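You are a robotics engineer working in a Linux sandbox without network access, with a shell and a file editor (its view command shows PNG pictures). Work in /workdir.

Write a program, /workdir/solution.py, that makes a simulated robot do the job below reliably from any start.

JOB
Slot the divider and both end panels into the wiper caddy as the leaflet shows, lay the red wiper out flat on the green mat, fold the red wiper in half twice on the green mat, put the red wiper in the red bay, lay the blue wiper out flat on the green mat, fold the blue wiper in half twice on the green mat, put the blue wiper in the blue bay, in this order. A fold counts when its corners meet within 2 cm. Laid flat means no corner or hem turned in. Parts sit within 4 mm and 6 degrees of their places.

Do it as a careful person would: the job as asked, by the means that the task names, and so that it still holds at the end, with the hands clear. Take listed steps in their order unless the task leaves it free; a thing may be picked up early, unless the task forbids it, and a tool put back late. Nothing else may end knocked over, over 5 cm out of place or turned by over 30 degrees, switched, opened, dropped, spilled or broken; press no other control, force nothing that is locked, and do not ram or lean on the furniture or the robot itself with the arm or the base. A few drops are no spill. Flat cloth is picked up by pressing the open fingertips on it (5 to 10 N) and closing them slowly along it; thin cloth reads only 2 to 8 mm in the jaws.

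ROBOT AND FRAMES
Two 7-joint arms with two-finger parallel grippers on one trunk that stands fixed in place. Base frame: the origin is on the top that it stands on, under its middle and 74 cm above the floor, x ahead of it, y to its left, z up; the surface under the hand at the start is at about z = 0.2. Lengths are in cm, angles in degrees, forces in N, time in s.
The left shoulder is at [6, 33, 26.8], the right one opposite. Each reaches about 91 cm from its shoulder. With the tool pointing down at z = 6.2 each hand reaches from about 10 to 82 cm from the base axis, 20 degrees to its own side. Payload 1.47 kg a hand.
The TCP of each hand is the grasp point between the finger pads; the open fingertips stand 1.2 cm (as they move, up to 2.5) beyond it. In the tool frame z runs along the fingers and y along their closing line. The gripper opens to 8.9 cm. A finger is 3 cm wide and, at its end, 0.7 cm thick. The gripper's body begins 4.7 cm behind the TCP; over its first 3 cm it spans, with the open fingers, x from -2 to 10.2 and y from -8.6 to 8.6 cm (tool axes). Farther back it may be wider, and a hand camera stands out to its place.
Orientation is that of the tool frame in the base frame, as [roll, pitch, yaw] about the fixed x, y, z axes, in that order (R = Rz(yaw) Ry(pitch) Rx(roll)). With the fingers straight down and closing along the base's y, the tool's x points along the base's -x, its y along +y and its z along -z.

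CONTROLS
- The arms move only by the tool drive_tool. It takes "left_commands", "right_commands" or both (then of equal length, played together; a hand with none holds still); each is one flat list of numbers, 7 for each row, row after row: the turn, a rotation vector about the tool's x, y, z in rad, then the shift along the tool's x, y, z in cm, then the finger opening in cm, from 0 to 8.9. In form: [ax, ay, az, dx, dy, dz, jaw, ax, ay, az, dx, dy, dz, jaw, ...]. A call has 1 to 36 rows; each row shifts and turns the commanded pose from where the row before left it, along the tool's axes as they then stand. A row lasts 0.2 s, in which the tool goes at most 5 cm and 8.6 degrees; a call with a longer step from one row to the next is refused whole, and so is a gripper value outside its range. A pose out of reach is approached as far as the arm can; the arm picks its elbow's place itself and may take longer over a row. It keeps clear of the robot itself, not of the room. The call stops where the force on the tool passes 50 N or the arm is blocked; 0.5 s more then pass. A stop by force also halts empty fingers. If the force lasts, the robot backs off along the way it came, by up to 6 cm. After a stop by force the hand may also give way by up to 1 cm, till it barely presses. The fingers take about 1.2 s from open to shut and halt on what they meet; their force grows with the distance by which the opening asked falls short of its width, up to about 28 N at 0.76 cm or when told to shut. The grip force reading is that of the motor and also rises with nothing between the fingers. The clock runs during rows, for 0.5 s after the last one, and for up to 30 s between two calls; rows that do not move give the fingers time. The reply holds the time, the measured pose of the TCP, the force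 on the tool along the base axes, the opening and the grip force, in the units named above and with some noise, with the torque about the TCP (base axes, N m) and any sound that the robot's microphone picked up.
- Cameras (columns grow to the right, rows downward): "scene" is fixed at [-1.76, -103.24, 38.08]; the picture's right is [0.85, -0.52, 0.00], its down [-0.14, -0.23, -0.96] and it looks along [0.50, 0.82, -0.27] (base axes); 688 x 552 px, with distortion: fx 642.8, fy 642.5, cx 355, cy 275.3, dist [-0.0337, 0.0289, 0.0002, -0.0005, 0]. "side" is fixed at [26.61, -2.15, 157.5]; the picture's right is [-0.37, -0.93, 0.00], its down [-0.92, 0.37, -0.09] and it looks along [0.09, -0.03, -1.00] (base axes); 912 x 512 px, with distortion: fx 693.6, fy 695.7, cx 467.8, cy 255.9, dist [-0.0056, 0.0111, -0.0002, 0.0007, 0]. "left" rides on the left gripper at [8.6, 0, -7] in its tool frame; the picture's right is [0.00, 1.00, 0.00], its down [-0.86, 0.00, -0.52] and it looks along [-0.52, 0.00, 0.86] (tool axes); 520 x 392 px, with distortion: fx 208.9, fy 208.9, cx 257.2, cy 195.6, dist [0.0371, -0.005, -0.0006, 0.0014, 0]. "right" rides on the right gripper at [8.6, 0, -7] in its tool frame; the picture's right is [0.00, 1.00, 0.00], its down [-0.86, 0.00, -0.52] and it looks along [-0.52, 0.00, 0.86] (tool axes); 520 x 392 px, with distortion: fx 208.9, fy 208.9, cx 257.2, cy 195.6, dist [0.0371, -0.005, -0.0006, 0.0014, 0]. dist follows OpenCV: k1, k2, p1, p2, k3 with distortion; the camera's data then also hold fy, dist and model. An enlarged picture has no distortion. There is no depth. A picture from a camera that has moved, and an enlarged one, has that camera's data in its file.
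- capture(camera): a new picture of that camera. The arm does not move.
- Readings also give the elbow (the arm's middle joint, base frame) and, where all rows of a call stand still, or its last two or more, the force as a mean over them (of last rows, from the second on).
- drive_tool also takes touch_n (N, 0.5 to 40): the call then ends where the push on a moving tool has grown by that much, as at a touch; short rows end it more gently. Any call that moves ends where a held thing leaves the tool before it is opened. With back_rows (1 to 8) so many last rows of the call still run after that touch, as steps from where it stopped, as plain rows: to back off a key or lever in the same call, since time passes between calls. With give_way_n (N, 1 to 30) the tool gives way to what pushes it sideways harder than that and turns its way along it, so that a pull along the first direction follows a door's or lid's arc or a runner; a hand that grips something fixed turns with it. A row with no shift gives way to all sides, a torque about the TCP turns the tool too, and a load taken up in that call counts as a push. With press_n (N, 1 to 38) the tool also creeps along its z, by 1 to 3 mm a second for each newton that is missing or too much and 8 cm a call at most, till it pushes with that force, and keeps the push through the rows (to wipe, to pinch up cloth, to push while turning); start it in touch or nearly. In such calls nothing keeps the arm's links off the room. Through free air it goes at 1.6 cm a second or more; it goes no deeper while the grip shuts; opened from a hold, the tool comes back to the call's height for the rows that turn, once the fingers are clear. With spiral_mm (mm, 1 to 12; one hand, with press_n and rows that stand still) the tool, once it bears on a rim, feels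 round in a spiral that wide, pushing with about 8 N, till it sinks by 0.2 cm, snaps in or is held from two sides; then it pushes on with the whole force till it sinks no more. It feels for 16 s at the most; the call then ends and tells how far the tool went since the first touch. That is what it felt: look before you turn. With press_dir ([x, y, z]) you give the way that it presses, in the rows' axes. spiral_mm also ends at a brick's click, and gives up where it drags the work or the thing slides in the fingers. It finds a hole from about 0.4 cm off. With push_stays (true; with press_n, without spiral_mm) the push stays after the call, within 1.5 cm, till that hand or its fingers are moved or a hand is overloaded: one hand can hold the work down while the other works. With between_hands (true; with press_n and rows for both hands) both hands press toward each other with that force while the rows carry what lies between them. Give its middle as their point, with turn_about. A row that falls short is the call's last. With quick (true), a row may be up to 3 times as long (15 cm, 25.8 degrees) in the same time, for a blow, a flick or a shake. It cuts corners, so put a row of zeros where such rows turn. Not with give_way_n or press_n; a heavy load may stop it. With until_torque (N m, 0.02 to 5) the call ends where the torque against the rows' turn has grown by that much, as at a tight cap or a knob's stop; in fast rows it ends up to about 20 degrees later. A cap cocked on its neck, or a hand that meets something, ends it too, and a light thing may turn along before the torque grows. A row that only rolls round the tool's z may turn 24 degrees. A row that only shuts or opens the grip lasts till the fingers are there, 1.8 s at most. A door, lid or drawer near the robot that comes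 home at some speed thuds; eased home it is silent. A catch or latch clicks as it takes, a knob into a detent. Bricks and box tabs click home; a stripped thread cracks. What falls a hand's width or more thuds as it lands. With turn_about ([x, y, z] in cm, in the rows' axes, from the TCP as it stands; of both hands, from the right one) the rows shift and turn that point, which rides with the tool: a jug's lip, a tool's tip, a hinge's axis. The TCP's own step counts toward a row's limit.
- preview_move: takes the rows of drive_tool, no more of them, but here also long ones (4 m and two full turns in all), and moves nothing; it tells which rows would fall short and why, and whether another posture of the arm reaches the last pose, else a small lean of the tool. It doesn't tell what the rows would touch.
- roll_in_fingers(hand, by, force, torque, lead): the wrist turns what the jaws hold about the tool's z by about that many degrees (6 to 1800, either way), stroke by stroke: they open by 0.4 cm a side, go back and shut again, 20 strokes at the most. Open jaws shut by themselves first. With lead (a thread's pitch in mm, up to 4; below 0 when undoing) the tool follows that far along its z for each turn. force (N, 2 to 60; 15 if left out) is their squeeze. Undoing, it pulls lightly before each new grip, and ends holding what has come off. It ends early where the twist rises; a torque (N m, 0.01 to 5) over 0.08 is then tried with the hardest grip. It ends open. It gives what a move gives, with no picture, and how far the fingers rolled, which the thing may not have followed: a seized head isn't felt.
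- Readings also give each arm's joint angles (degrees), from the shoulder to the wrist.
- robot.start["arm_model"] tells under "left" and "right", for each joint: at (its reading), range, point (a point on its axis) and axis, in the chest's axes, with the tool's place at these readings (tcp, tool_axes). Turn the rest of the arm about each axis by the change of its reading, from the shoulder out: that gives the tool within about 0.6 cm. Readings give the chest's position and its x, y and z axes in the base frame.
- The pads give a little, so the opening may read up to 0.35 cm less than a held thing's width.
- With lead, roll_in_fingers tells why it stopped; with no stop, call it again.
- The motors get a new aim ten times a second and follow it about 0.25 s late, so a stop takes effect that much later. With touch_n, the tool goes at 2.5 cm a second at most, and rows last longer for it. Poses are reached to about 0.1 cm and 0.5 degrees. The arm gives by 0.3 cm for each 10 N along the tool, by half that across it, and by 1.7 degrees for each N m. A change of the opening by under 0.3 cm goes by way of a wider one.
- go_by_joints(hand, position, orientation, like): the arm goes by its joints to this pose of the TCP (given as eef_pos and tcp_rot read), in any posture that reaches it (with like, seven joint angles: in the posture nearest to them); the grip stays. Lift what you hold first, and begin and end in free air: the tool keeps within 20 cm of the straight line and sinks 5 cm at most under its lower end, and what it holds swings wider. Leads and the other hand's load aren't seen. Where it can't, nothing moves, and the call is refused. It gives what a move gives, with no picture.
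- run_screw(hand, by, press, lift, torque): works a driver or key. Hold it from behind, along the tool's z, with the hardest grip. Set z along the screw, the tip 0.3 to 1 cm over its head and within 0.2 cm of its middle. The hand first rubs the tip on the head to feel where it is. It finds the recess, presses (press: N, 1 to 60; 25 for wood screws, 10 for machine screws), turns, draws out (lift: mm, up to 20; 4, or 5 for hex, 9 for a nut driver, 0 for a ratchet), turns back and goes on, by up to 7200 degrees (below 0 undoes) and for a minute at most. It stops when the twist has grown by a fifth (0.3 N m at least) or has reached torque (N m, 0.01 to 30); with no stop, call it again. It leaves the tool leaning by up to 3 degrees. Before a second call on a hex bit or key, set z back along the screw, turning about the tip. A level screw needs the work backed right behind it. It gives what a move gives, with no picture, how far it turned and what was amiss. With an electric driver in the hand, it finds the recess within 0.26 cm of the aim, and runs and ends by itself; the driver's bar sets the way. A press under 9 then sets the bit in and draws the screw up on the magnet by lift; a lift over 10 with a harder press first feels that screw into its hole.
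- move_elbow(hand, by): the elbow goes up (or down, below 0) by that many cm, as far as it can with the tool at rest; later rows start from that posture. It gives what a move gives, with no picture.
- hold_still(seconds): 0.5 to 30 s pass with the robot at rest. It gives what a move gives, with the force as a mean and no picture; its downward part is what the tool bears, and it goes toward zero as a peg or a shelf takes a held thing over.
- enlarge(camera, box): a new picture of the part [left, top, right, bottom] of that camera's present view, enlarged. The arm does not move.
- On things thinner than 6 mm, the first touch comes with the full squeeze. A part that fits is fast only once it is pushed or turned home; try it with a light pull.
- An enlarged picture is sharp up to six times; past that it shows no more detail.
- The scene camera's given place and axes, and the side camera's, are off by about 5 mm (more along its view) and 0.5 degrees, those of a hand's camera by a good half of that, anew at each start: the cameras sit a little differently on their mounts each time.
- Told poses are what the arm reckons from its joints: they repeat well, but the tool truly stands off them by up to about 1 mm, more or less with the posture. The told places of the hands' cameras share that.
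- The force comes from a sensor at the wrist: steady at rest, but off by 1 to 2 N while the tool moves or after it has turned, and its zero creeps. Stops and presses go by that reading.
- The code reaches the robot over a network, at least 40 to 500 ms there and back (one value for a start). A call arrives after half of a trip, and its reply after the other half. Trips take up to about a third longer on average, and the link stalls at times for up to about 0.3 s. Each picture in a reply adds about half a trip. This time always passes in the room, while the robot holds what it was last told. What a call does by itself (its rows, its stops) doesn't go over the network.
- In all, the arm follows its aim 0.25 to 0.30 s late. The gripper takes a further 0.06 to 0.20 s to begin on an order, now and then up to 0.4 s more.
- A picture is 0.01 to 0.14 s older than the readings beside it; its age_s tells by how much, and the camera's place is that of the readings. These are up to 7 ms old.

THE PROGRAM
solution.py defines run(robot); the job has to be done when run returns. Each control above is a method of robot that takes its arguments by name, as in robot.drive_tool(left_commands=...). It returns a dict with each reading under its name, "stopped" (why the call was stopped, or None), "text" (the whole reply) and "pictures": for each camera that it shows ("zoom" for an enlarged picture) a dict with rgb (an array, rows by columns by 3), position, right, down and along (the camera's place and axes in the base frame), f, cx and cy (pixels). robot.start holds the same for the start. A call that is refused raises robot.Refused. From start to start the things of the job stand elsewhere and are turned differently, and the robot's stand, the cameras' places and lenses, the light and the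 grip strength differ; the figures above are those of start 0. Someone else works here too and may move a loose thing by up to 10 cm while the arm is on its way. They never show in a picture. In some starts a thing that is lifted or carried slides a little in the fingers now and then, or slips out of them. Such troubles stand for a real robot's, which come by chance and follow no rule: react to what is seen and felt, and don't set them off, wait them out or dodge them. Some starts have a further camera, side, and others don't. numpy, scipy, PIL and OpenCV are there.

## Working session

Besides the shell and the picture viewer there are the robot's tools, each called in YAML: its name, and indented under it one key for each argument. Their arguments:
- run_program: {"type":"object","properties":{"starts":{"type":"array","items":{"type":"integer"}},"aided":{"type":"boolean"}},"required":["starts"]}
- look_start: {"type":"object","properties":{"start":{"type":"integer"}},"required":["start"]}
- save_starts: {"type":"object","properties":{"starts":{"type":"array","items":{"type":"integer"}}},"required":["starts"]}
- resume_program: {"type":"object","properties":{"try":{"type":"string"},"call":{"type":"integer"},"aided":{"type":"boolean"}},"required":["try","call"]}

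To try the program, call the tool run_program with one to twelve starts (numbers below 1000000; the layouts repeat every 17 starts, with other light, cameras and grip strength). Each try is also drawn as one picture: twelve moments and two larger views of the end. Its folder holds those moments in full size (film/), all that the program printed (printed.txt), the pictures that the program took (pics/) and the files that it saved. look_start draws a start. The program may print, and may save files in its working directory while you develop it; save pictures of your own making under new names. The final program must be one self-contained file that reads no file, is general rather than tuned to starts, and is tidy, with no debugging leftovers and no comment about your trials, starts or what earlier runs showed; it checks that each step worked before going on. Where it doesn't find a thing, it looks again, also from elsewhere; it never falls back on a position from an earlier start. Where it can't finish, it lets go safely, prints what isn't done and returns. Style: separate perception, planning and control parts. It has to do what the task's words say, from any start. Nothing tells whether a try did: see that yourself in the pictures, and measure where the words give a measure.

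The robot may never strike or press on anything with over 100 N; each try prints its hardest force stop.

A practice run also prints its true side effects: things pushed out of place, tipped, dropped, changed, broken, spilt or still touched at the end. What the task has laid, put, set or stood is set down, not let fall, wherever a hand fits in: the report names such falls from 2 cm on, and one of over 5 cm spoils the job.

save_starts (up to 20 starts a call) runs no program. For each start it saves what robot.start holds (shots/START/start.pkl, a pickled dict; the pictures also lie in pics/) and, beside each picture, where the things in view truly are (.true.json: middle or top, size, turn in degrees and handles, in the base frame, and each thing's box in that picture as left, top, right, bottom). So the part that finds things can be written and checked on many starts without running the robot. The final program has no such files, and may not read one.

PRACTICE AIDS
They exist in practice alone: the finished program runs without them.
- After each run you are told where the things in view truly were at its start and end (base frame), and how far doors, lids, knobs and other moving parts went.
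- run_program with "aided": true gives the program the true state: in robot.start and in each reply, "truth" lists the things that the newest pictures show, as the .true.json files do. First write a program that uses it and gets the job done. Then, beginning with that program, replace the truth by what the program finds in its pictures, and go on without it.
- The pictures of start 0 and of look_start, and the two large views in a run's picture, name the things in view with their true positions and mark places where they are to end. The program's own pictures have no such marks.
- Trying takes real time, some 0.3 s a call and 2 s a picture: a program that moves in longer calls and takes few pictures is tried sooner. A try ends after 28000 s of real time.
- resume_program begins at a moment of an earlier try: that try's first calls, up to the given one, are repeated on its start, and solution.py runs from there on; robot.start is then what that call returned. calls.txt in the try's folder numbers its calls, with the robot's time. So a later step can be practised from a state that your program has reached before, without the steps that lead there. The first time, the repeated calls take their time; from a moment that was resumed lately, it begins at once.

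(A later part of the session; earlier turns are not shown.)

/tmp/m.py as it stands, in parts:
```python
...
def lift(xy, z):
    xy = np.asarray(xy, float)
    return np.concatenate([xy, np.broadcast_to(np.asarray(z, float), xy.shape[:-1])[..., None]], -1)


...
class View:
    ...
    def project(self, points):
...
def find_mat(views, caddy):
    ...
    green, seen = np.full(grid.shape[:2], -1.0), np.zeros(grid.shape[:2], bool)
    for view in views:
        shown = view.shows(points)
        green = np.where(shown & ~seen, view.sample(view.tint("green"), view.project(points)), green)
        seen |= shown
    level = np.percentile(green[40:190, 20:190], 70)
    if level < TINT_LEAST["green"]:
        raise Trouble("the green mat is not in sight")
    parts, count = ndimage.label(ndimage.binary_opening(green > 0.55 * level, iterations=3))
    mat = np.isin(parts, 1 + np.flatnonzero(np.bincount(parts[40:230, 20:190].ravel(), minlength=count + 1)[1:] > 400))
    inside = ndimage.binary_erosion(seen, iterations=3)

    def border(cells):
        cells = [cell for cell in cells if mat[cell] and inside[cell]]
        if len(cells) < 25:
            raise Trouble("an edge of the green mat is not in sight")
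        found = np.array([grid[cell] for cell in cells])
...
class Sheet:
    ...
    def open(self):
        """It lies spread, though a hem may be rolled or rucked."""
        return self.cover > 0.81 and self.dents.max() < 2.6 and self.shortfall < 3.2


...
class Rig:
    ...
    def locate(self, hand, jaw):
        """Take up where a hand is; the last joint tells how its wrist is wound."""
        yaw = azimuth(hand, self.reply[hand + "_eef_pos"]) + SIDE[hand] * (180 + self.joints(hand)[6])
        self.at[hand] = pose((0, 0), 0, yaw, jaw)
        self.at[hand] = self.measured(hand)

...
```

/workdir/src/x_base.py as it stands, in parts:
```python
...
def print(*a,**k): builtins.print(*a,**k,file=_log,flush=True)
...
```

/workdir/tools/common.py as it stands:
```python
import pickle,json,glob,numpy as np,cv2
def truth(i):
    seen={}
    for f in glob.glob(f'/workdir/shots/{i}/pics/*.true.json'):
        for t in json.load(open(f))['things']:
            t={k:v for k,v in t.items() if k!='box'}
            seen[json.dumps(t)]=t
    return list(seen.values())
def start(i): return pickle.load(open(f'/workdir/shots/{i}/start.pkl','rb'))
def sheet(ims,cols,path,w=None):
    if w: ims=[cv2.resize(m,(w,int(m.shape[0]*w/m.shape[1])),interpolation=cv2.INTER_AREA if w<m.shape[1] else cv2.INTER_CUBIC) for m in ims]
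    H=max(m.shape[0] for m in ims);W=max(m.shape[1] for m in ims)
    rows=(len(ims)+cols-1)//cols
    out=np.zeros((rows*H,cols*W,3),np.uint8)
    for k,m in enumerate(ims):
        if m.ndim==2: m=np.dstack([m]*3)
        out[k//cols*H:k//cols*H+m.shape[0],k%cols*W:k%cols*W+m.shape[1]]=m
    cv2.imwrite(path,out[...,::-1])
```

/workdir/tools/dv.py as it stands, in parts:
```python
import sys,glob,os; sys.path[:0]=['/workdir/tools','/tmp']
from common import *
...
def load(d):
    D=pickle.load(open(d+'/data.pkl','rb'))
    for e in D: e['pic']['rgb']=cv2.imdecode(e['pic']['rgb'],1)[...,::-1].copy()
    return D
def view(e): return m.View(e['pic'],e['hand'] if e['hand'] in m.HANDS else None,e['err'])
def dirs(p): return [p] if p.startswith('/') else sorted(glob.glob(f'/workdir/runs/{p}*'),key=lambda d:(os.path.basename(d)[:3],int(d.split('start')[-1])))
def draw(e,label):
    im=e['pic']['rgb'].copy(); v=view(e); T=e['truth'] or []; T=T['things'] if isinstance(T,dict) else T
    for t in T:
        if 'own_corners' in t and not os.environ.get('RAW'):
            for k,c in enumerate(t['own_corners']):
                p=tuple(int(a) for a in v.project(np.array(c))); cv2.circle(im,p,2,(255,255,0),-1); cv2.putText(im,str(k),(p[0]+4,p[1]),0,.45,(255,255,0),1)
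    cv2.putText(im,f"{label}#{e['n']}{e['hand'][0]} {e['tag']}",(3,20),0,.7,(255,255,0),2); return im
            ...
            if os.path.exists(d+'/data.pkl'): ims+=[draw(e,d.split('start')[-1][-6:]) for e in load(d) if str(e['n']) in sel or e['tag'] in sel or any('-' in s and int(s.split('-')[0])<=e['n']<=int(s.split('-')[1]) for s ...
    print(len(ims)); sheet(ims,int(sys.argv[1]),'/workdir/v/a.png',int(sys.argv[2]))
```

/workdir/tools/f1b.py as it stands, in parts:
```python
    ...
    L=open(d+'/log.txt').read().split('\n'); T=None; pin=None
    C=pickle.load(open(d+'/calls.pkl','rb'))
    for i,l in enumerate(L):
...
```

```bash
cd /workdir; sed -n 1,150p src/d_cloth.py
```

```text
# ---------------------------------------------------------------- perception: wipers

STEP = 0.25
CLOTH_TOP = 0.45


def patch(middle, u, along_span, across_span, step=0.15):
    """A grid of points round a place, with its rows along a direction."""
    a, b = np.meshgrid(np.arange(*along_span, step), np.arange(*across_span, step), indexing="ij")
    return middle + a[..., None] * u + b[..., None] * across(u)


class Surface:
    """The shading of a wiper in a picture. It shows rucks, and where one layer ends on another."""

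    def __init__(self, view, border):
        scale = view.focal[0] / view.eye[2]
        mask = cv2.fillPoly(np.zeros(view.rgb.shape[:2], np.uint8), [np.int32(border)], 1)
        self.view, self.shade = view, np.log(view.rgb.sum(-1) + 30)
        self.depth = np.float32(ndimage.distance_transform_edt(mask) / scale)
        self.edges = ndimage.gaussian_gradient_magnitude(self.shade, max(1.0, 0.12 * scale)) * scale
        self.grain = float(np.percentile(self.edges[mask > 0], 25))

    def at(self, image, xy):
        return self.view.sample(image, self.view.project(lift(xy, CLOTH_TOP)))

    def clutter(self, xy):
        """How strong the edges among these points are, above the grain: near 0 on one smooth layer."""
        edges = self.at(self.edges, xy)[self.at(self.depth, xy) > 0.45]
        return max(0.0, float(np.percentile(edges, 96)) - 3 * self.grain) if edges.size > 5 else 1.0


@dataclass
class Corner:
    """A tip of an outline. Its arms point away from it, forward and backward along the outline."""
    index: int
    point: np.ndarray
    forward: np.ndarray
    backward: np.ndarray
    roughness: float
    clutter: float

    @property
    def angle(self):
        return float((heading(self.backward) - heading(self.forward)) % 360)

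    @property
    def inward(self):
        return along(heading(self.forward) + self.angle / 2)

    @property
    def doubt(self):
        """Near 0 for a square, crisp and smooth tip such as a corner of the cloth itself."""
        return max((self.angle - 93) / 13, (80 - self.angle) / 60, 0.0) + min(self.roughness, 0.6) + min(self.clutter, 0.8)


class Outline:
    """A wiper's silhouette on the table, counter-clockwise in even steps."""

    def __init__(self, view, border):
        points = view.ground(border, CLOTH_TOP)
        if cv2.contourArea(np.float32(points), oriented=True) < 0:
            points = points[::-1]
        points = ndimage.gaussian_filter1d(points, 0.8, axis=0, mode="wrap")
        closed = np.concatenate([points, points[:1]])
        way = np.concatenate([[0], np.cumsum(norm(np.diff(closed, axis=0)))])
        stations = np.arange(0, way[-1], STEP)
        self.points = np.stack([np.interp(stations, way, closed[:, k]) for k in (0, 1)], -1)
        self.middle, self.cover = (points.min(0) + points.max(0)) / 2, area_of(points) / WIPER ** 2
        self.whole = bool(view.shows(lift(points, CLOTH_TOP), margin=3).all())
        self.surface = Surface(view, border)

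    def stretch(self, start, end):
        return self.points[np.arange(start, end + 1) % len(self.points)]

    def between(self, a, b):
        return self.stretch(a.index, a.index + (b.index - a.index) % len(self.points))

    def corner(self, index, arm=3.0):
        n, tip = int(arm / STEP), self.points[index]
        arms = self.stretch(index + 2, index + n), self.stretch(index - n, index - 2)
        lines = [fit_line(points) for points in arms]
        lines = [(p, d * np.sign((p - tip) @ d)) for p, d in lines]
        roughness = max(np.abs((points - p) @ across(d)).max() for points, (p, d) in zip(arms, lines))
        point = crossing(*lines) if abs(lines[0][1] @ across(lines[1][1])) > 0.2 else tip
        blunt = norm(point - tip)
        return Corner(index, point if blunt < 0.5 else tip, lines[0][1], lines[1][1],
                      roughness + max(0.0, min(blunt, 1.5) - 0.25),
                      self.surface.clutter(patch(tip, lines[0][1], (-2.2, 2.2), (-2.2, 2.2))))

    def corners(self, widest=140):
        """The convex tips."""
        turn = sum(wrap(heading(np.roll(self.points, -n, 0) - self.points)
                        - heading(self.points - np.roll(self.points, n, 0))) for n in (3, 7)) / 2
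        peaks = (turn == ndimage.maximum_filter1d(turn, 13, mode="wrap")) & (turn > 30)
        return [c for c in map(self.corner, np.flatnonzero(peaks)) if c.angle < widest]

    def farthest(self, direction):
        """The corner that stands out most in a direction."""
        return self.corner(int((self.points @ direction).argmax()))

    def box(self, angle):
        """The four corners of a roughly oblong outline, counter-clockwise from the near right one."""
        return [self.farthest(along(angle + turn)) for turn in (225, 315, 45, 135)]

    def turn(self):
        return float(wrap(cv2.minAreaRect(np.float32(self.points))[2], 90))


def find_wiper(view, colour, allowed):
    """The largest patch of the colour whose middle is at an allowed place, or None."""
    mask = cv2.morphologyEx(np.uint8(view.tint(colour) > TINT_LEAST[colour]), cv2.MORPH_CLOSE, np.ones((3, 3)))
    found = [(border, view.ground(border, CLOTH_TOP))
             for border in blobs(cv2.morphologyEx(mask, cv2.MORPH_OPEN, np.ones((2, 2))), 150)]
    found = [(area_of(points), border) for border, points in found if area_of(points) > 25 and allowed(np.median(points, 0))]
    return Outline(view, max(found, key=lambda item: item[0])[1]) if found else None


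@dataclass
class Sheet:
    """An outline read as a wiper lying open. Side k (right, far, left, near) follows corner k."""
    corners: list
    frame: Frame
    cover: float
    shortfall: float
    dents: np.ndarray
    rucks: np.ndarray
    square_corners: np.ndarray

    @property
    def points(self):
        return np.array([corner.point for corner in self.corners])

    @property
    def curls(self):
        """How far each corner is from where its sides lead."""
        return norm(self.square_corners - self.points)

    @property
    def fault(self):
        """How far a corner or a side is from where a flat square has it, at the worst."""
        return max(self.shortfall, float(self.dents.max()), 22 * (1 - self.cover))

    @property
    def open(self):
        """It lies spread, though a hem may be rolled or rucked."""
        return self.cover > 0.81 and self.dents.max() < 2.6 and self.shortfall < 3.2
```

```bash
cd /workdir; cat > tools/sw.py <<'E'
import sys; sys.path[:0]=['/workdir/tools','/tmp']
from dv import *
import re
# sw.py run first last cols width: top-down views of each see_wiper with the pinches that followed
run,a,b,cols,w=sys.argv[1],int(sys.argv[2]),int(sys.argv[3]),int(sys.argv[4]),int(sys.argv[5])
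ims=[]
for r in run.split(','):
  D=load('/workdir/runs/'+r); C=pickle.load(open('/workdir/runs/'+r+'/calls.pkl','rb'))
  E=[e for e in D if 'outline' in e]
  for k,e in enumerate(E):
    if not a<=e['n']<=b: continue
    v=view(e); c=(e['outline'].min(0)+e['outline'].max(0))/2; S=8; H=22
    g=np.stack(np.meshgrid(np.arange(H,-H,-1/S),np.arange(H,-H,-1/S),indexing='ij'),-1)+c
    px=v.project(m.lift(g,0.45)).astype(np.float32); im=cv2.remap(e['pic']['rgb'],px[...,0],px[...,1],cv2.INTER_LINEAR)
    im=np.uint8(255*(im/255.)**.75)
    P=lambda p:(int((c[1]+H-p[1])*S),int((c[0]+H-p[0])*S))
    T=e['truth'] or []; T=T['things'] if isinstance(T,dict) else T
    for t in T:
        if t['name']==e['colour']+' wiper':
            for j,q in enumerate(t['own_corners']): cv2.circle(im,P(q),2,(255,255,0),-1); cv2.putText(im,str(j),(P(q)[0]+3,P(q)[1]),0,.45,(255,255,0),1)
    t1=E[k+1]['t'] if k+1<len(E) else 1e9
    for tag,kw,rr in C:
        if e['t']<rr['t']<t1 and kw.get('press_n')==7.0:
            for h in m.HANDS:
                if rr[h+'_eef_pos'][2]<4 and rr[h+'_opening']<2: cv2.circle(im,P(rr[h+'_eef_pos']),6,(0,255,255) if h=='left' else (255,255,255),2)
    cv2.putText(im,f"{r.split('start')[1]}#{e['n']} {e['t']:.0f}s ({c[0]:.0f},{c[1]:.0f})",(3,16),0,.55,(255,255,255),1); ims.append(im)
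print(len(ims)); sheet(ims,cols,'/workdir/v/a.png',w)
E
python tools/sw.py 046_start10,046_start0 0 200 7 280
```

```text
34
```

View /workdir/v/a.png

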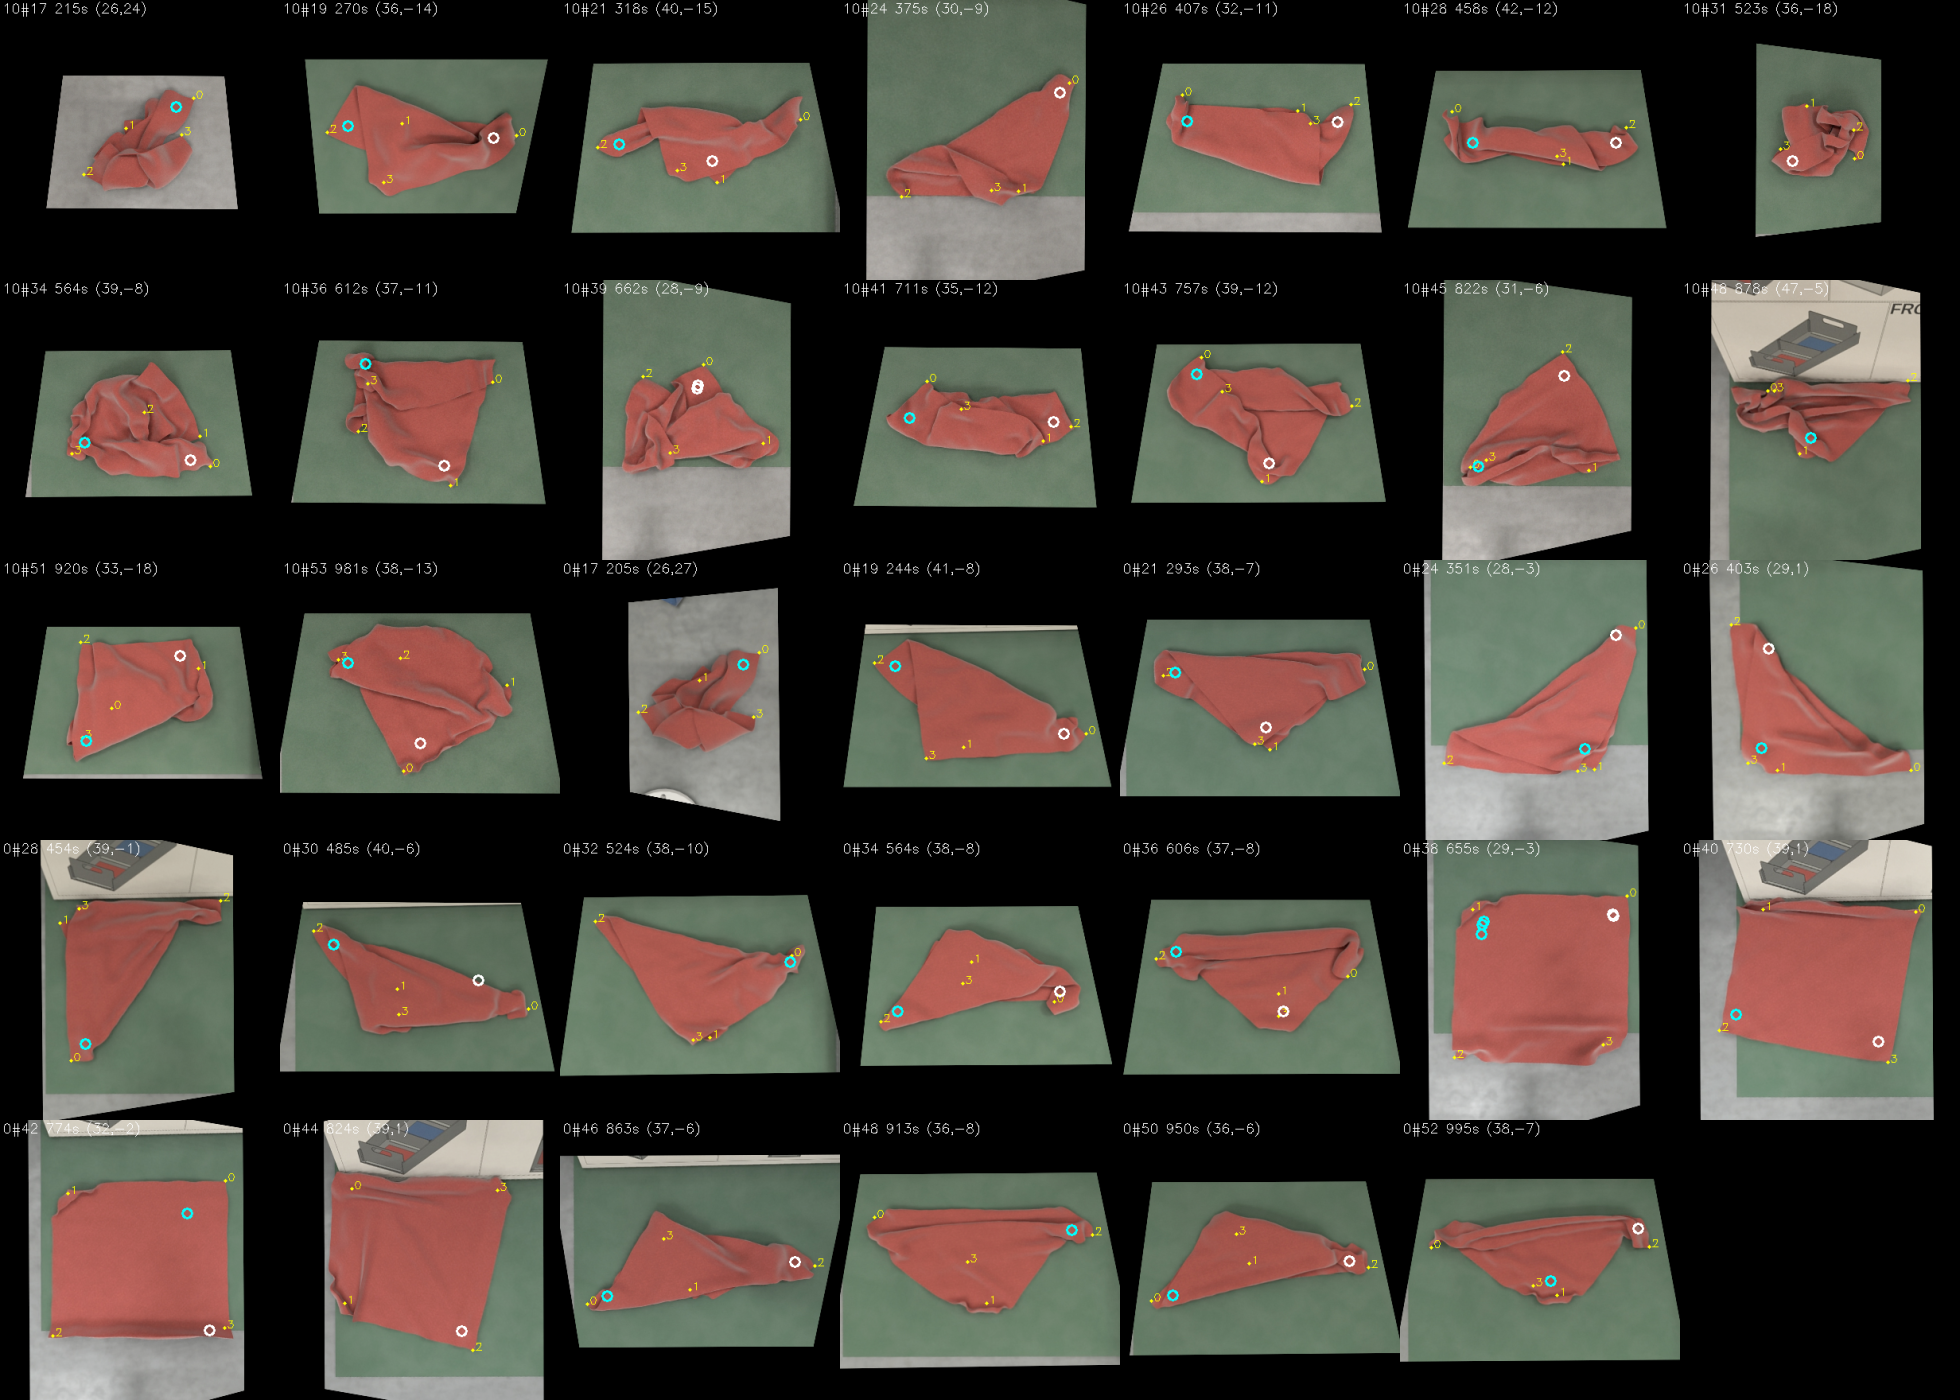

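```bash
cd /workdir; awk '$1+0>190 && $1+0<420' runs/046_start12/log.txt | grep -v TRUE | cut -c1-200 | head -40; echo; awk '$1+0>686 && $1+0<800' runs/046_start14/log.txt | cut -c1-260 | head -40; python tools/sw.py 046_start12 0 45 7 280
```

```text
 190.3   look_over_mat [21.4, 28.8] -0.4 room 15.5 spot [36.8, 6.0] []
 190.3 > flatten red
 195.9       joints l [-37.8, -7.5, -1.6, 106.7, -0.1, 80.7, 84.1] 1.7s
 201.1   see_wiper #17 l cover 0.186 fault 17.9 dent [2.6, 1.1, 0.5, 4.2] ruck [0.68, 0.95, 0.83, 0.76] curl [10.0, 12.2, 0.2, 2.9] mat 0.00
 201.1 > lay_from_tip red
 202.6       joints l [-5.2, -38.6, -0.5, 131.9, -0.2, 86.7, 8.2] 2.9s
 223.1   empty_handed l ok 0.32;
 238.5       joints l [49.9, -7.7, 1.1, 106.9, 0.1, 80.7, 40.3] 1.5s
 242.5   see_wiper #19 l cover 0.325 fault 14.8 dent [0.2, 0.9, 1.7, 2.1] ruck [0.83, 0.07, 0.48, 0.0] curl [2.1, 0.7, 0.1, 3.5] mat 1.00
 242.5   pair D at [[34.6, 21.2], [37.4, -4.2]] off [2.6, 3.9] w [4.4, 4.4] lays 0
 243.7       joints r [-38.9, -7.7, -0.5, 107.0, 0.0, 80.4, 56.3] 1.7s
 272.5   empty_handed l ok 0.40; r ok 0.64;
 272.5    hang turn -7 [-17.0, 8.0]
 279.2   tauten 0.9 gap 27.6
 294.3       joints r [34.1, -7.7, 0.9, 107.0, -0.1, 80.6, 58.9] 1.6s
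 298.7   see_wiper #21 r cover 0.249 fault 16.5 dent [1.2, 3.6, 0.2, 3.1] ruck [0.52, 0.07, 0.49, 0.15] curl [1.1, 1.9, 5.0, 5.1] mat 1.00
 298.7   pair H at [[42.5, 17.2], [42.3, -6.2]] off [5.2, 4.0] w [4.2, 4.4] lays 0
 299.9       joints l [-37.8, -7.6, -1.5, 106.9, -0.2, 80.6, 112.7] 1.9s
 321.5   empty_handed l ok 0.32; r ok 0.40;
 321.5    hang turn 0 [14.3, 0.0]
 322.5 > let_go
 336.6   see_wiper #23 r cover 0.242 fault 16.7 dent [0.3, 3.4, 0.2, 2.0] ruck [0.21, 0.04, 0.96, 0.01] curl [1.2, 0.5, 4.5, 1.8] mat 1.00
 336.6 > lay_from_tip red
 350.2   empty_handed r ok 0.19;
 350.2       ! stopped in row 8 (right hand): the arm was blocked; the commanded pose is now the measured one
 352.2   TROUBLE in lay_from_tip stopped in row 8 (right hand): the arm was blocked; the commanded pose is now the measured one
 352.2 > let_go
 358.1   see_wiper #25 r cover 0.259 fault 16.3 dent [0.2, 3.4, 1.2, 1.6] ruck [0.19, 0.0, 0.48, 0.0] curl [1.0, 0.1, 4.0, 1.8] mat 1.00
 358.1 > lay_from_tip red
 377.9   empty_handed l ok 0.48;
 377.9       ! stopped in row 13 (left hand): the arm was blocked; the commanded pose is now the measured one
 381.0   TROUBLE in lay_from_tip stopped in row 13 (left hand): the arm was blocked; the commanded pose is now the measured one
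 381.0 > let_go
 386.4       joints l [47.8, -8.4, 2.6, 107.7, 0.5, 80.9, 83.5] 1.5s
 397.8   see_wiper #28 l cover 0.269 fault 16.1 dent [2.4, 1.5, 1.3, 6.7] ruck [0.45, 0.57, 0.39, 0.58] curl [2.7, 0.9, 1.8, 10.0] mat 0.96
 397.8 > lay_from_tip red
 410.9   empty_handed l ok 0.45;
 410.9       ! stopped in row 5 (left hand): the held thing left the tool; the commanded pose is now the measured one
 412.4   TROUBLE in lay_from_tip stopped in row 5 (left hand): the held thing left the tool; the commanded pose is now the measured one
 412.4 > let_go

 688.0   see_wiper #45 l cover 0.504 fault 10.9 dent [0.3, 0.2, 0.2, 0.2] ruck [0.0, 0.14, 0.0, 0.04] curl [0.3, 0.4, 0.3, 0.2] mat 0.99
 688.0   folded1 #45 misfit 0.8 depths [13.9, 13.7, 13.7] widths [27.4, 27.7] ang 93.3 true [[-6.5, 13.9, 0.7], [-6.5, -13.0, 0.4], [-6.3, -13.7, 0.3], [-6.5, 13.8, 0.3]] GAPS [0.4, 0.7, 26.8, 26.9, 27.6, 27.7]
 688.0 > fold red
 689.8       joints r [-38.8, -7.4, -0.6, 106.7, -0.2, 80.8, 125.3] 5.3s
 695.1       joints l [42.9, -7.7, 2.2, 107.0, 0.4, 80.6, 126.9] 6.0s
 733.7   empty_handed l ok 0.24; r ok 0.32;
 733.7   layover 2 ahead [-1.0, -0.1] {'right': ([35.6, -9.8], 125, 0.32), 'left': ([34.9, 1.8], 140, 0.24)}
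 735.7    lifted #46 [0.32, 0.24]
 749.7       ! right hand out of reach, approached as far as the arm can: row 1 (row 1: the arm would meet the robot's body; short by 3.5 cm and 0.0 degrees)
 750.6   TROUBLE in fold a pose was out of reach
 750.6 > let_go
 751.6       ! right hand out of reach, approached as far as the arm can: row 1 (row 1: the arm would meet the robot's body; short by 3.8 cm and 0.0 degrees)
 753.8 > flatten red
 757.4       ! right hand out of reach, approached as far as the arm can: row 1 (row 1: the arm would meet the robot's body; short by 3.8 cm and 0.0 degrees)
 758.3       ! right hand out of reach, approached as far as the arm can: row 1 (row 1: the arm would meet the robot's body; short by 3.8 cm and 0.0 degrees)
 759.1       ! right hand out of reach, approached as far as the arm can: row 1 (row 1: the arm would meet the robot's body; short by 3.8 cm and 0.0 degrees)
 760.5       ! right hand out of reach, approached as far as the arm can: row 1 (row 1: the arm would meet the robot's body; short by 3.8 cm and 0.0 degrees)
 762.3       joints l [-41.1, -7.4, 1.5, 106.7, 0.2, 80.9, 91.6] 1.8s
 767.4       ! right hand out of reach, approached as far as the arm can: row 1 (row 1: the arm would meet the robot's body; short by 3.8 cm and 0.0 degrees)
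 768.5   see_wiper #47 l cover 0.266 fault 16.1 dent [1.4, 0.5, 0.8, 0.8] ruck [0.27, 0.14, 0.0, 0.14] curl [1.6, 1.6, 0.3, 1.2] mat 1.00
 768.5 > lay_from_tip red
 771.6       ! right hand out of reach, approached as far as the arm can: row 1 (row 1: the arm would meet the robot's body; short by 3.8 cm and 0.0 degrees)
 772.5   TROUBLE in lay_from_tip a pose was out of reach
 772.5 > let_go
 772.5       ! right hand out of reach, approached as far as the arm can: row 1 (row 1: the arm would meet the robot's body; short by 3.8 cm and 0.0 degrees)
 773.3       ! right hand out of reach, approached as far as the arm can: row 1 (row 1: the arm would meet the robot's body; short by 3.8 cm and 0.0 degrees)
 774.2       ! right hand out of reach, approached as far as the arm can: row 1 (row 1: the arm would meet the robot's body; short by 3.8 cm and 0.0 degrees)
 775.1       ! right hand out of reach, approached as far as the arm can: row 1 (row 1: the arm would meet the robot's body; short by 3.8 cm and 0.0 degrees)
 775.9       ! right hand out of reach, approached as far as the arm can: row 1 (row 1: the arm would meet the robot's body; short by 3.8 cm and 0.0 degrees)
 780.8       ! right hand out of reach, approached as far as the arm can: row 1 (row 1: the arm would meet the robot's body; short by 3.8 cm and 0.0 degrees)
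 781.9   see_wiper #48 l cover 0.264 fault 16.2 dent [1.7, 0.4, 0.9, 0.8] ruck [0.22, 0.09, 0.0, 0.16] curl [1.0, 1.5, 0.7, 1.1] mat 1.00
 781.9 > lay_from_tip red
 785.1       ! right hand out of reach, approached as far as the arm can: row 1 (row 1: the arm would meet the robot's body; short by 3.8 cm and 0.0 degrees)
 786.0   TROUBLE in lay_from_tip a pose was out of reach
 786.0 > let_go
 786.0       ! right hand out of reach, approached as far as the arm can: row 1 (row 1: the arm would meet the robot's body; short by 3.8 cm and 0.0 degrees)
 786.8       ! right hand out of reach, approached as far as the arm can: row 1 (row 1: the arm would meet the robot's body; short by 3.8 cm and 0.0 degrees)
 787.7       ! right hand out of reach, approached as far as the arm can: row 1 (row 1: the arm would meet the robot's body; short by 3.8 cm and 0.0 degrees)
 788.6       ! right hand out of reach, approached as far as the arm can: row 1 (row 1: the arm would meet the robot's body; short by 3.8 cm and 0.0 degrees)
 789.4       ! right hand out of reach, approached as far as the arm can: row 1 (row 1: the arm would meet the robot's body; short by 3.8 cm and 0.0 degrees)
12
```

View /workdir/v/a.png

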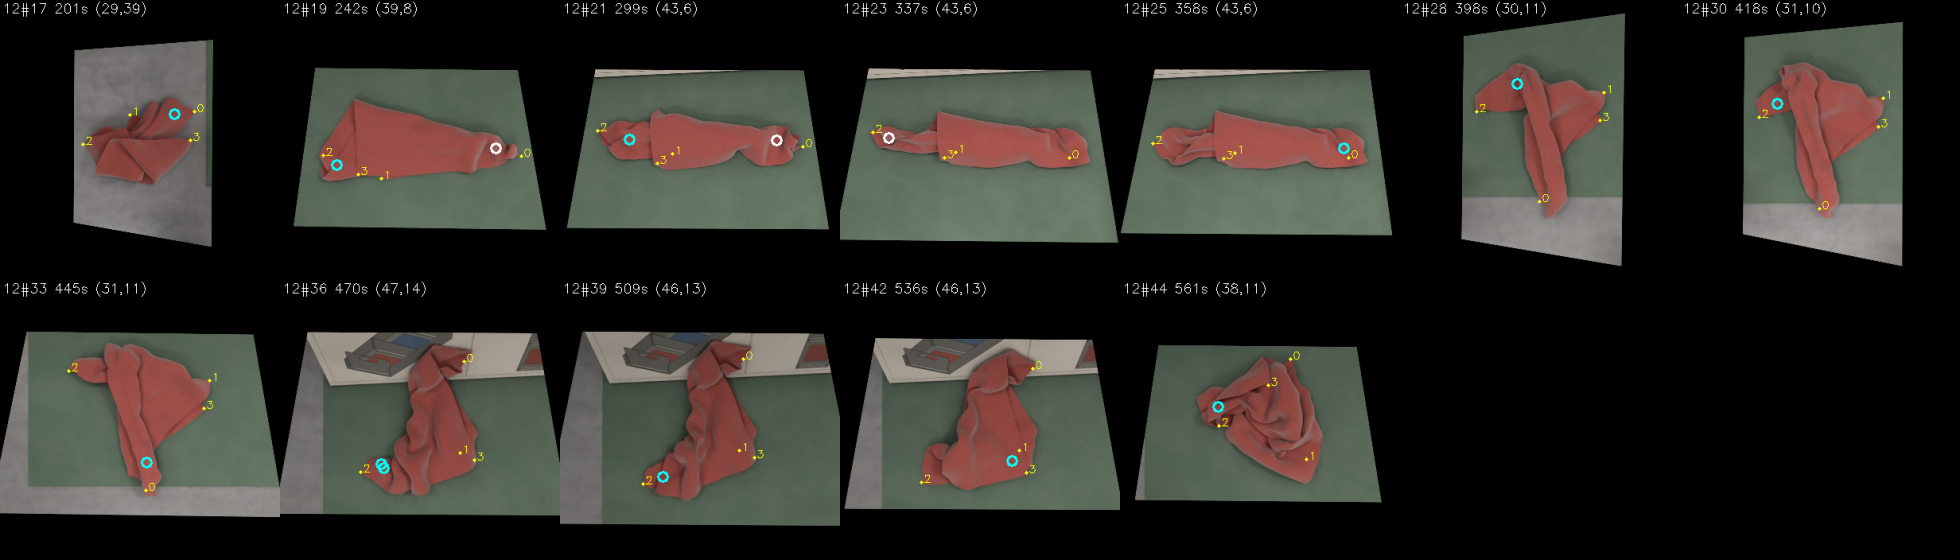

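View /workdir/runs/046_start14/film.png

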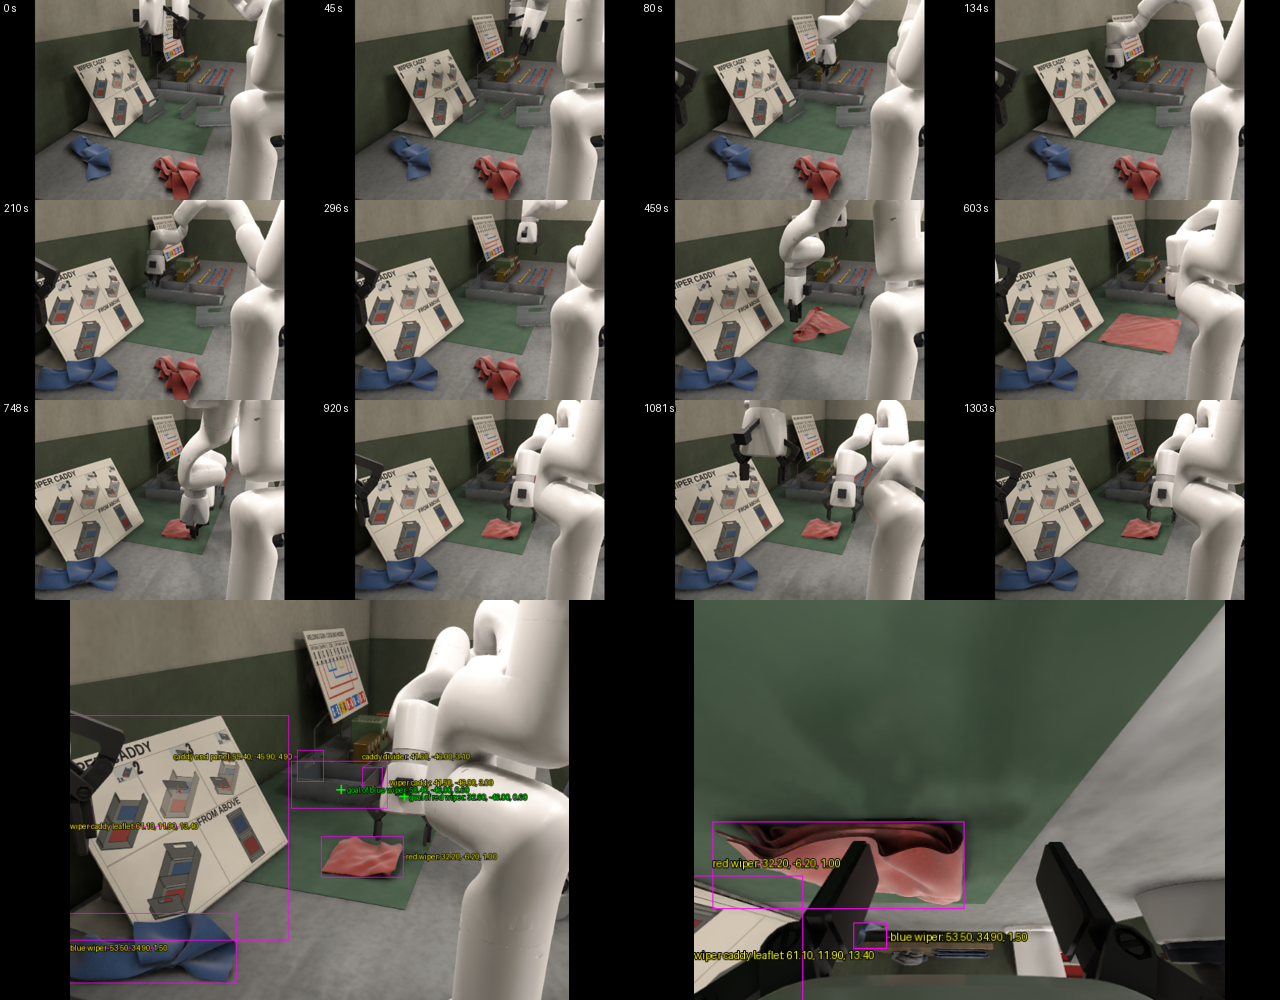

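```bash
cd /workdir; cat > tools/cq.py <<'E'
import sys,pickle,numpy as np
np.set_printoptions(precision=1,suppress=True,linewidth=250)
C=pickle.load(open('/workdir/runs/'+sys.argv[1]+'/calls.pkl','rb'))
for tag,kw,r in C:
    if float(sys.argv[2])<r['t']<float(sys.argv[3]):
        print(round(r['t'],1),tag,kw or '',*[f"{h[0]} {np.array(r[h+'_eef_pos'])} F{np.array(r[h+'_force'])} o{r[h+'_opening']} J{np.int32(r[h+'_joint angles'])} e{np.int32(r[h+'_elbow'])}" for h in sys.argv[4:]],(r['stopped'] or '')[8:70])
E
python tools/cq.py 046_start12 316 354 right; python tools/cq.py 046_start12 375 382 left;python tools/cq.py 046_start12 408 414 left; python tools/cq.py 046_start12 320 324 left; echo; python tools/cq.py 046_start14 735 756 right;  awk '$1+0>120 && $1+0<240' runs/046_start14/log.txt | cut -c1-230
```

```text
318.7 flatten {'press_n': 7.0} r [42.5 -6.   3. ] F[-0.8  2.1  7.3] o0.72 J[ 34  17   2 132  -1  29  19] e[ 17 -25  53] 
319.7 flatten  r [42.5 -6.   3. ] F[-0.9  2.2  7.2] o0.72 J[ 34  17   2 132  -1  29  19] e[ 17 -25  53] 
321.5 flatten  r [42.4 -6.2  3.9] F[-0.3  0.9 -0.3] o0.4 J[ 33  15   2 132  -1  31  18] e[ 16 -25  53] 
322.5 flatten  r [42.3 -6.5  6.6] F[ 0.   0.9 -0.3] o0.4 J[ 33  11   2 132   0  36  18] e[ 15 -26  54] 
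325.0 let_go {'touch_n': 6.0} r [42.3 -6.5  3.4] F[0.3 0.1 2.4] o0.4 J[ 33  16   2 132  -1  31  19] e[ 16 -25  53] in row 8 (right hand): the force on the tool changed by as muc
327.6 let_go  r [42.2 -6.5  3.4] F[ 0.  -0.2  0.1] o3.47 J[ 33  16   2 132  -1  31  19] e[ 16 -25  53] 
328.9 let_go  r [42.2 -6.5  3.4] F[ 0.1 -0.1  0.2] o3.47 J[ 33  16   2 132  -1  31  19] e[ 16 -25  53] 
330.0 let_go  r [42.2 -6.5 14.9] F[-0.2 -0.3 -0.1] o3.47 J[ 32   2   3 128   0  50  18] e[ 11 -29  55] 
333.1 see_wiper  r [42.2 -6.4 14.9] F[-0.1 -0.2  0. ] o3.47 J[ 32   2   3 128   0  50  18] e[ 11 -29  55] 
335.8 see_wiper  r [29.9  6.2 31.3] F[ 0.2 -0.1 -0.2] o8.83 J[ 42  -9  20 114  -8  69  65] e[  5 -31  56] 
336.6 see_wiper  r [29.9  6.2 31.3] F[0. 0. 0.] o8.83 J[ 42  -9  20 114  -8  69  65] e[  5 -31  56] 
340.0 lay_from_tip  r [42.9 20.8  8.8] F[ 0.  -0.3 -0.2] o4.4 J[ 45  45  15  76 -12  60  83] e[ 22 -14  43] 
341.0 lay_from_tip  r [42.8 20.8  4.8] F[ 0.1 -0.2  0.2] o4.4 J[ 45  48  14  77 -12  55  83] e[ 22 -13  42] 
342.4 lay_from_tip {'touch_n': 7.0} r [42.9 20.8  2.9] F[0.  0.4 1.5] o4.4 J[ 45  50  13  77 -13  53  84] e[ 23 -13  41] 
343.6 lay_from_tip {'press_n': 7.0} r [42.9 20.9  2.8] F[-0.9 -1.   6.4] o4.45 J[ 46  50  13  77 -13  54  84] e[ 22 -13  41] 
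348.0 lay_from_tip {'press_n': 7.0} r [42.9 20.8  2.9] F[-1.2 -3.2  8.3] o0.19 J[ 45  50  13  77 -13  54  84] e[ 23 -13  41] 
349.0 lay_from_tip  r [42.9 20.8  2.9] F[-1.3 -3.1  8.3] o0.19 J[ 45  50  13  77 -13  54  84] e[ 23 -13  41] 
350.2 lay_from_tip  r [42.9 20.8  3.6] F[-0.2 -0.2 -0.1] o0.19 J[ 45  49  13  77 -12  54  83] e[ 22 -13  41] 
352.2 lay_from_tip  r [40.  19.4 12.3] F[1.1 1.  4.9] o0.0 J[46 42 14 73 -8 71 82] e[ 21 -14  44] in row 8 (right hand): the arm was blocked; the commanded pose
375.2 lay_from_tip {'press_n': 7.0} l [41.4 -6.8  3. ] F[-0.8  2.9  6.9] o0.67 J[ 18  33  31 112 -26  41  99] e[23 24 48] 
376.2 lay_from_tip  l [41.4 -6.8  3. ] F[-0.7  3.5  6.9] o0.67 J[ 18  33  31 112 -26  41  99] e[23 24 48] 
377.9 lay_from_tip  l [41.4 -6.8  3.9] F[ 0.4  0.2 -0.2] o0.48 J[ 18  32  32 112 -25  42  98] e[23 24 49] 
381.0 lay_from_tip  l [34.5 -2.8 27.9] F[ -8.1  -0.3 -11.4] o0.0 J[14  8 40 98 -6 87 79] e[13 27 55] in row 13 (left hand): the arm was blocked; the commanded pose
408.6 lay_from_tip {'press_n': 7.0} l [38.9 14.1  3.3] F[-2.6 -0.4  7.8] o0.48 J[ 22   6   6 147  -1  26 128] e[13 29 55] 
409.6 lay_from_tip  l [38.9 14.1  3.3] F[-2.5 -0.5  7.6] o0.48 J[ 22   6   6 147  -1  26 128] e[13 29 55] 
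410.9 lay_from_tip  l [38.9 14.3  4.2] F[ 2.3  1.  -1.9] o0.45 J[ 22   4   6 148  -1  27 128] e[12 29 55] 
412.4 lay_from_tip  l [38.8 14.  14.7] F[ 1.3 -1.   3.3] o0.0 J[ 22 -11   8 144   1  46 127] e[ 4 32 56] in row 5 (left hand): the held thing left the tool; the comman
321.5 flatten  l [42.5 17.2  3.8] F[-0.1 -1.1 -0.5] o0.32 J[ -6   9  28 144  -9  28 119] e[15 31 55] 
322.5 flatten  l [41.5 17.   5.5] F[ -4.2 -11.2 -22.5] o0.32 J[ -7   4  30 144  -1  31 113] e[13 31 55] 

735.7 fold  r [35.5 -9.8  6.5] F[0.9 1.7 0.2] o0.32 J[-70  17  98 156  11  17 103] e[ 13 -38  55] 
740.0 fold  r [ 45.8 -11.9  17.7] F[1.2 0.6 0.3] o0.32 J[-83  15 105 134   8  43 103] e[ 11 -38  55] 
741.2 fold  r [ 45.8 -11.9  17.7] F[0.9 0.7 0.3] o0.32 J[-83  15 105 134   8  43 103] e[ 11 -39  55] 
747.8 fold  r [ 26.9 -12.9   3.7] F[4.4 1.4 6. ] o0.32 J[-80  46  85 168 -74  25 162] e[ 14 -53  46] 
749.7 fold  r [ 26.4 -13.    3.5] F[1.3 0.1 0.2] o3.04 J[-81  52  84 168 -80  31 165] e[ 14 -55  44] 
750.6 fold  r [ 26.4 -13.    3.5] F[1.  0.5 0.3] o3.04 J[-81  52  84 168 -80  31 165] e[ 14 -55  44] 
751.6 let_go  r [ 26.4 -13.    3.5] F[1.1 0.5 0. ] o3.04 J[-81  52  84 168 -80  31 165] e[ 14 -55  44] 
752.5 let_go  r [ 26.4 -13.    3.5] F[1.4 0.7 0.3] o3.04 J[-81  52  84 168 -80  31 165] e[ 14 -55  44] 
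753.8 let_go  r [ 26.4 -13.    3.5] F[1.4 0.7 0. ] o3.04 J[-81  52  84 168 -80  31 165] e[ 14 -55  44] 
 145.4   slot_panel False 1.01
 159.2   TROUBLE in insert the end panel does not go into its slot
 159.2 > let_go
 163.6   see_slot #11 False score 0.09 off [0.77, 0.19] 2.8 caddy [41.81, -45.91] -0.4 TRUE ([41.5, -46.0, 3.0], -90.0) ([48.0, -15.6, 4.5], -101.0, 0)
 163.6 > insert end panel 17.8
 168.7       joints r [36.7, -26.4, 1.0, 123.8, 0.3, 82.5, 43.7] 2.4s
 173.6   look_over_mat [21.5, 9.0] 0.0 room 13.6 spot [35.1, -6.2] [('end panel', 0.67, [48.0, -15.5]), ('end panel', 0.61, [20.6, -15.8]), ('divider', 0.3, [21.9, 27.8])]
 176.2       joints r [39.6, -38.8, 2.6, 132.2, 1.9, 86.7, 122.1] 2.5s
 178.7   plan_transfer right (180, -12, 0.0) pick [48.0, -15.5, 6.7, -281.6] place [59.6, -46.0, 6.1, -270.4]
 182.1   inspect #14 right 0.55 err [-0.05, 0.17] 0.5 yaw -282
 207.0   slot_panel True -0.04
 213.9   see_slot #15 True score 0.58 off [0.03, 0.16] -0.2 caddy [41.78, -45.88] -0.3 TRUE ([41.5, -46.0, 3.0], -90.0) ([59.4, -45.9, 4.9], -90.0, 0)
 213.9 > insert end panel -17.8
 213.9   plan_transfer right (0, 0, 0.0) pick [20.6, -15.8, 6.7, -152.4] place [24.0, -45.8, 6.1, -270.3]
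 218.3   inspect #16 right 0.60 err [0.33, 0.02] -0.1 yaw -152
 220.1       joints r [58.9, -38.8, 1.5, 132.1, 0.8, 86.6, 21.1] 2.7s
 230.8       ! stopped in row 8 (right hand): the held thing left the tool; the commanded pose is now the measured one
 233.1   TROUBLE in slot_panel stopped in row 8 (right hand): the held thing left the tool; the commanded pose is now the measured one
 233.1   TROUBLE in insert stopped in row 8 (right hand): the held thing left the tool; the commanded pose is now the measured one
 233.1 > let_go
 237.2       joints r [46.6, -38.8, -1.8, 132.2, -1.2, 86.6, -124.7] 3.8s
```

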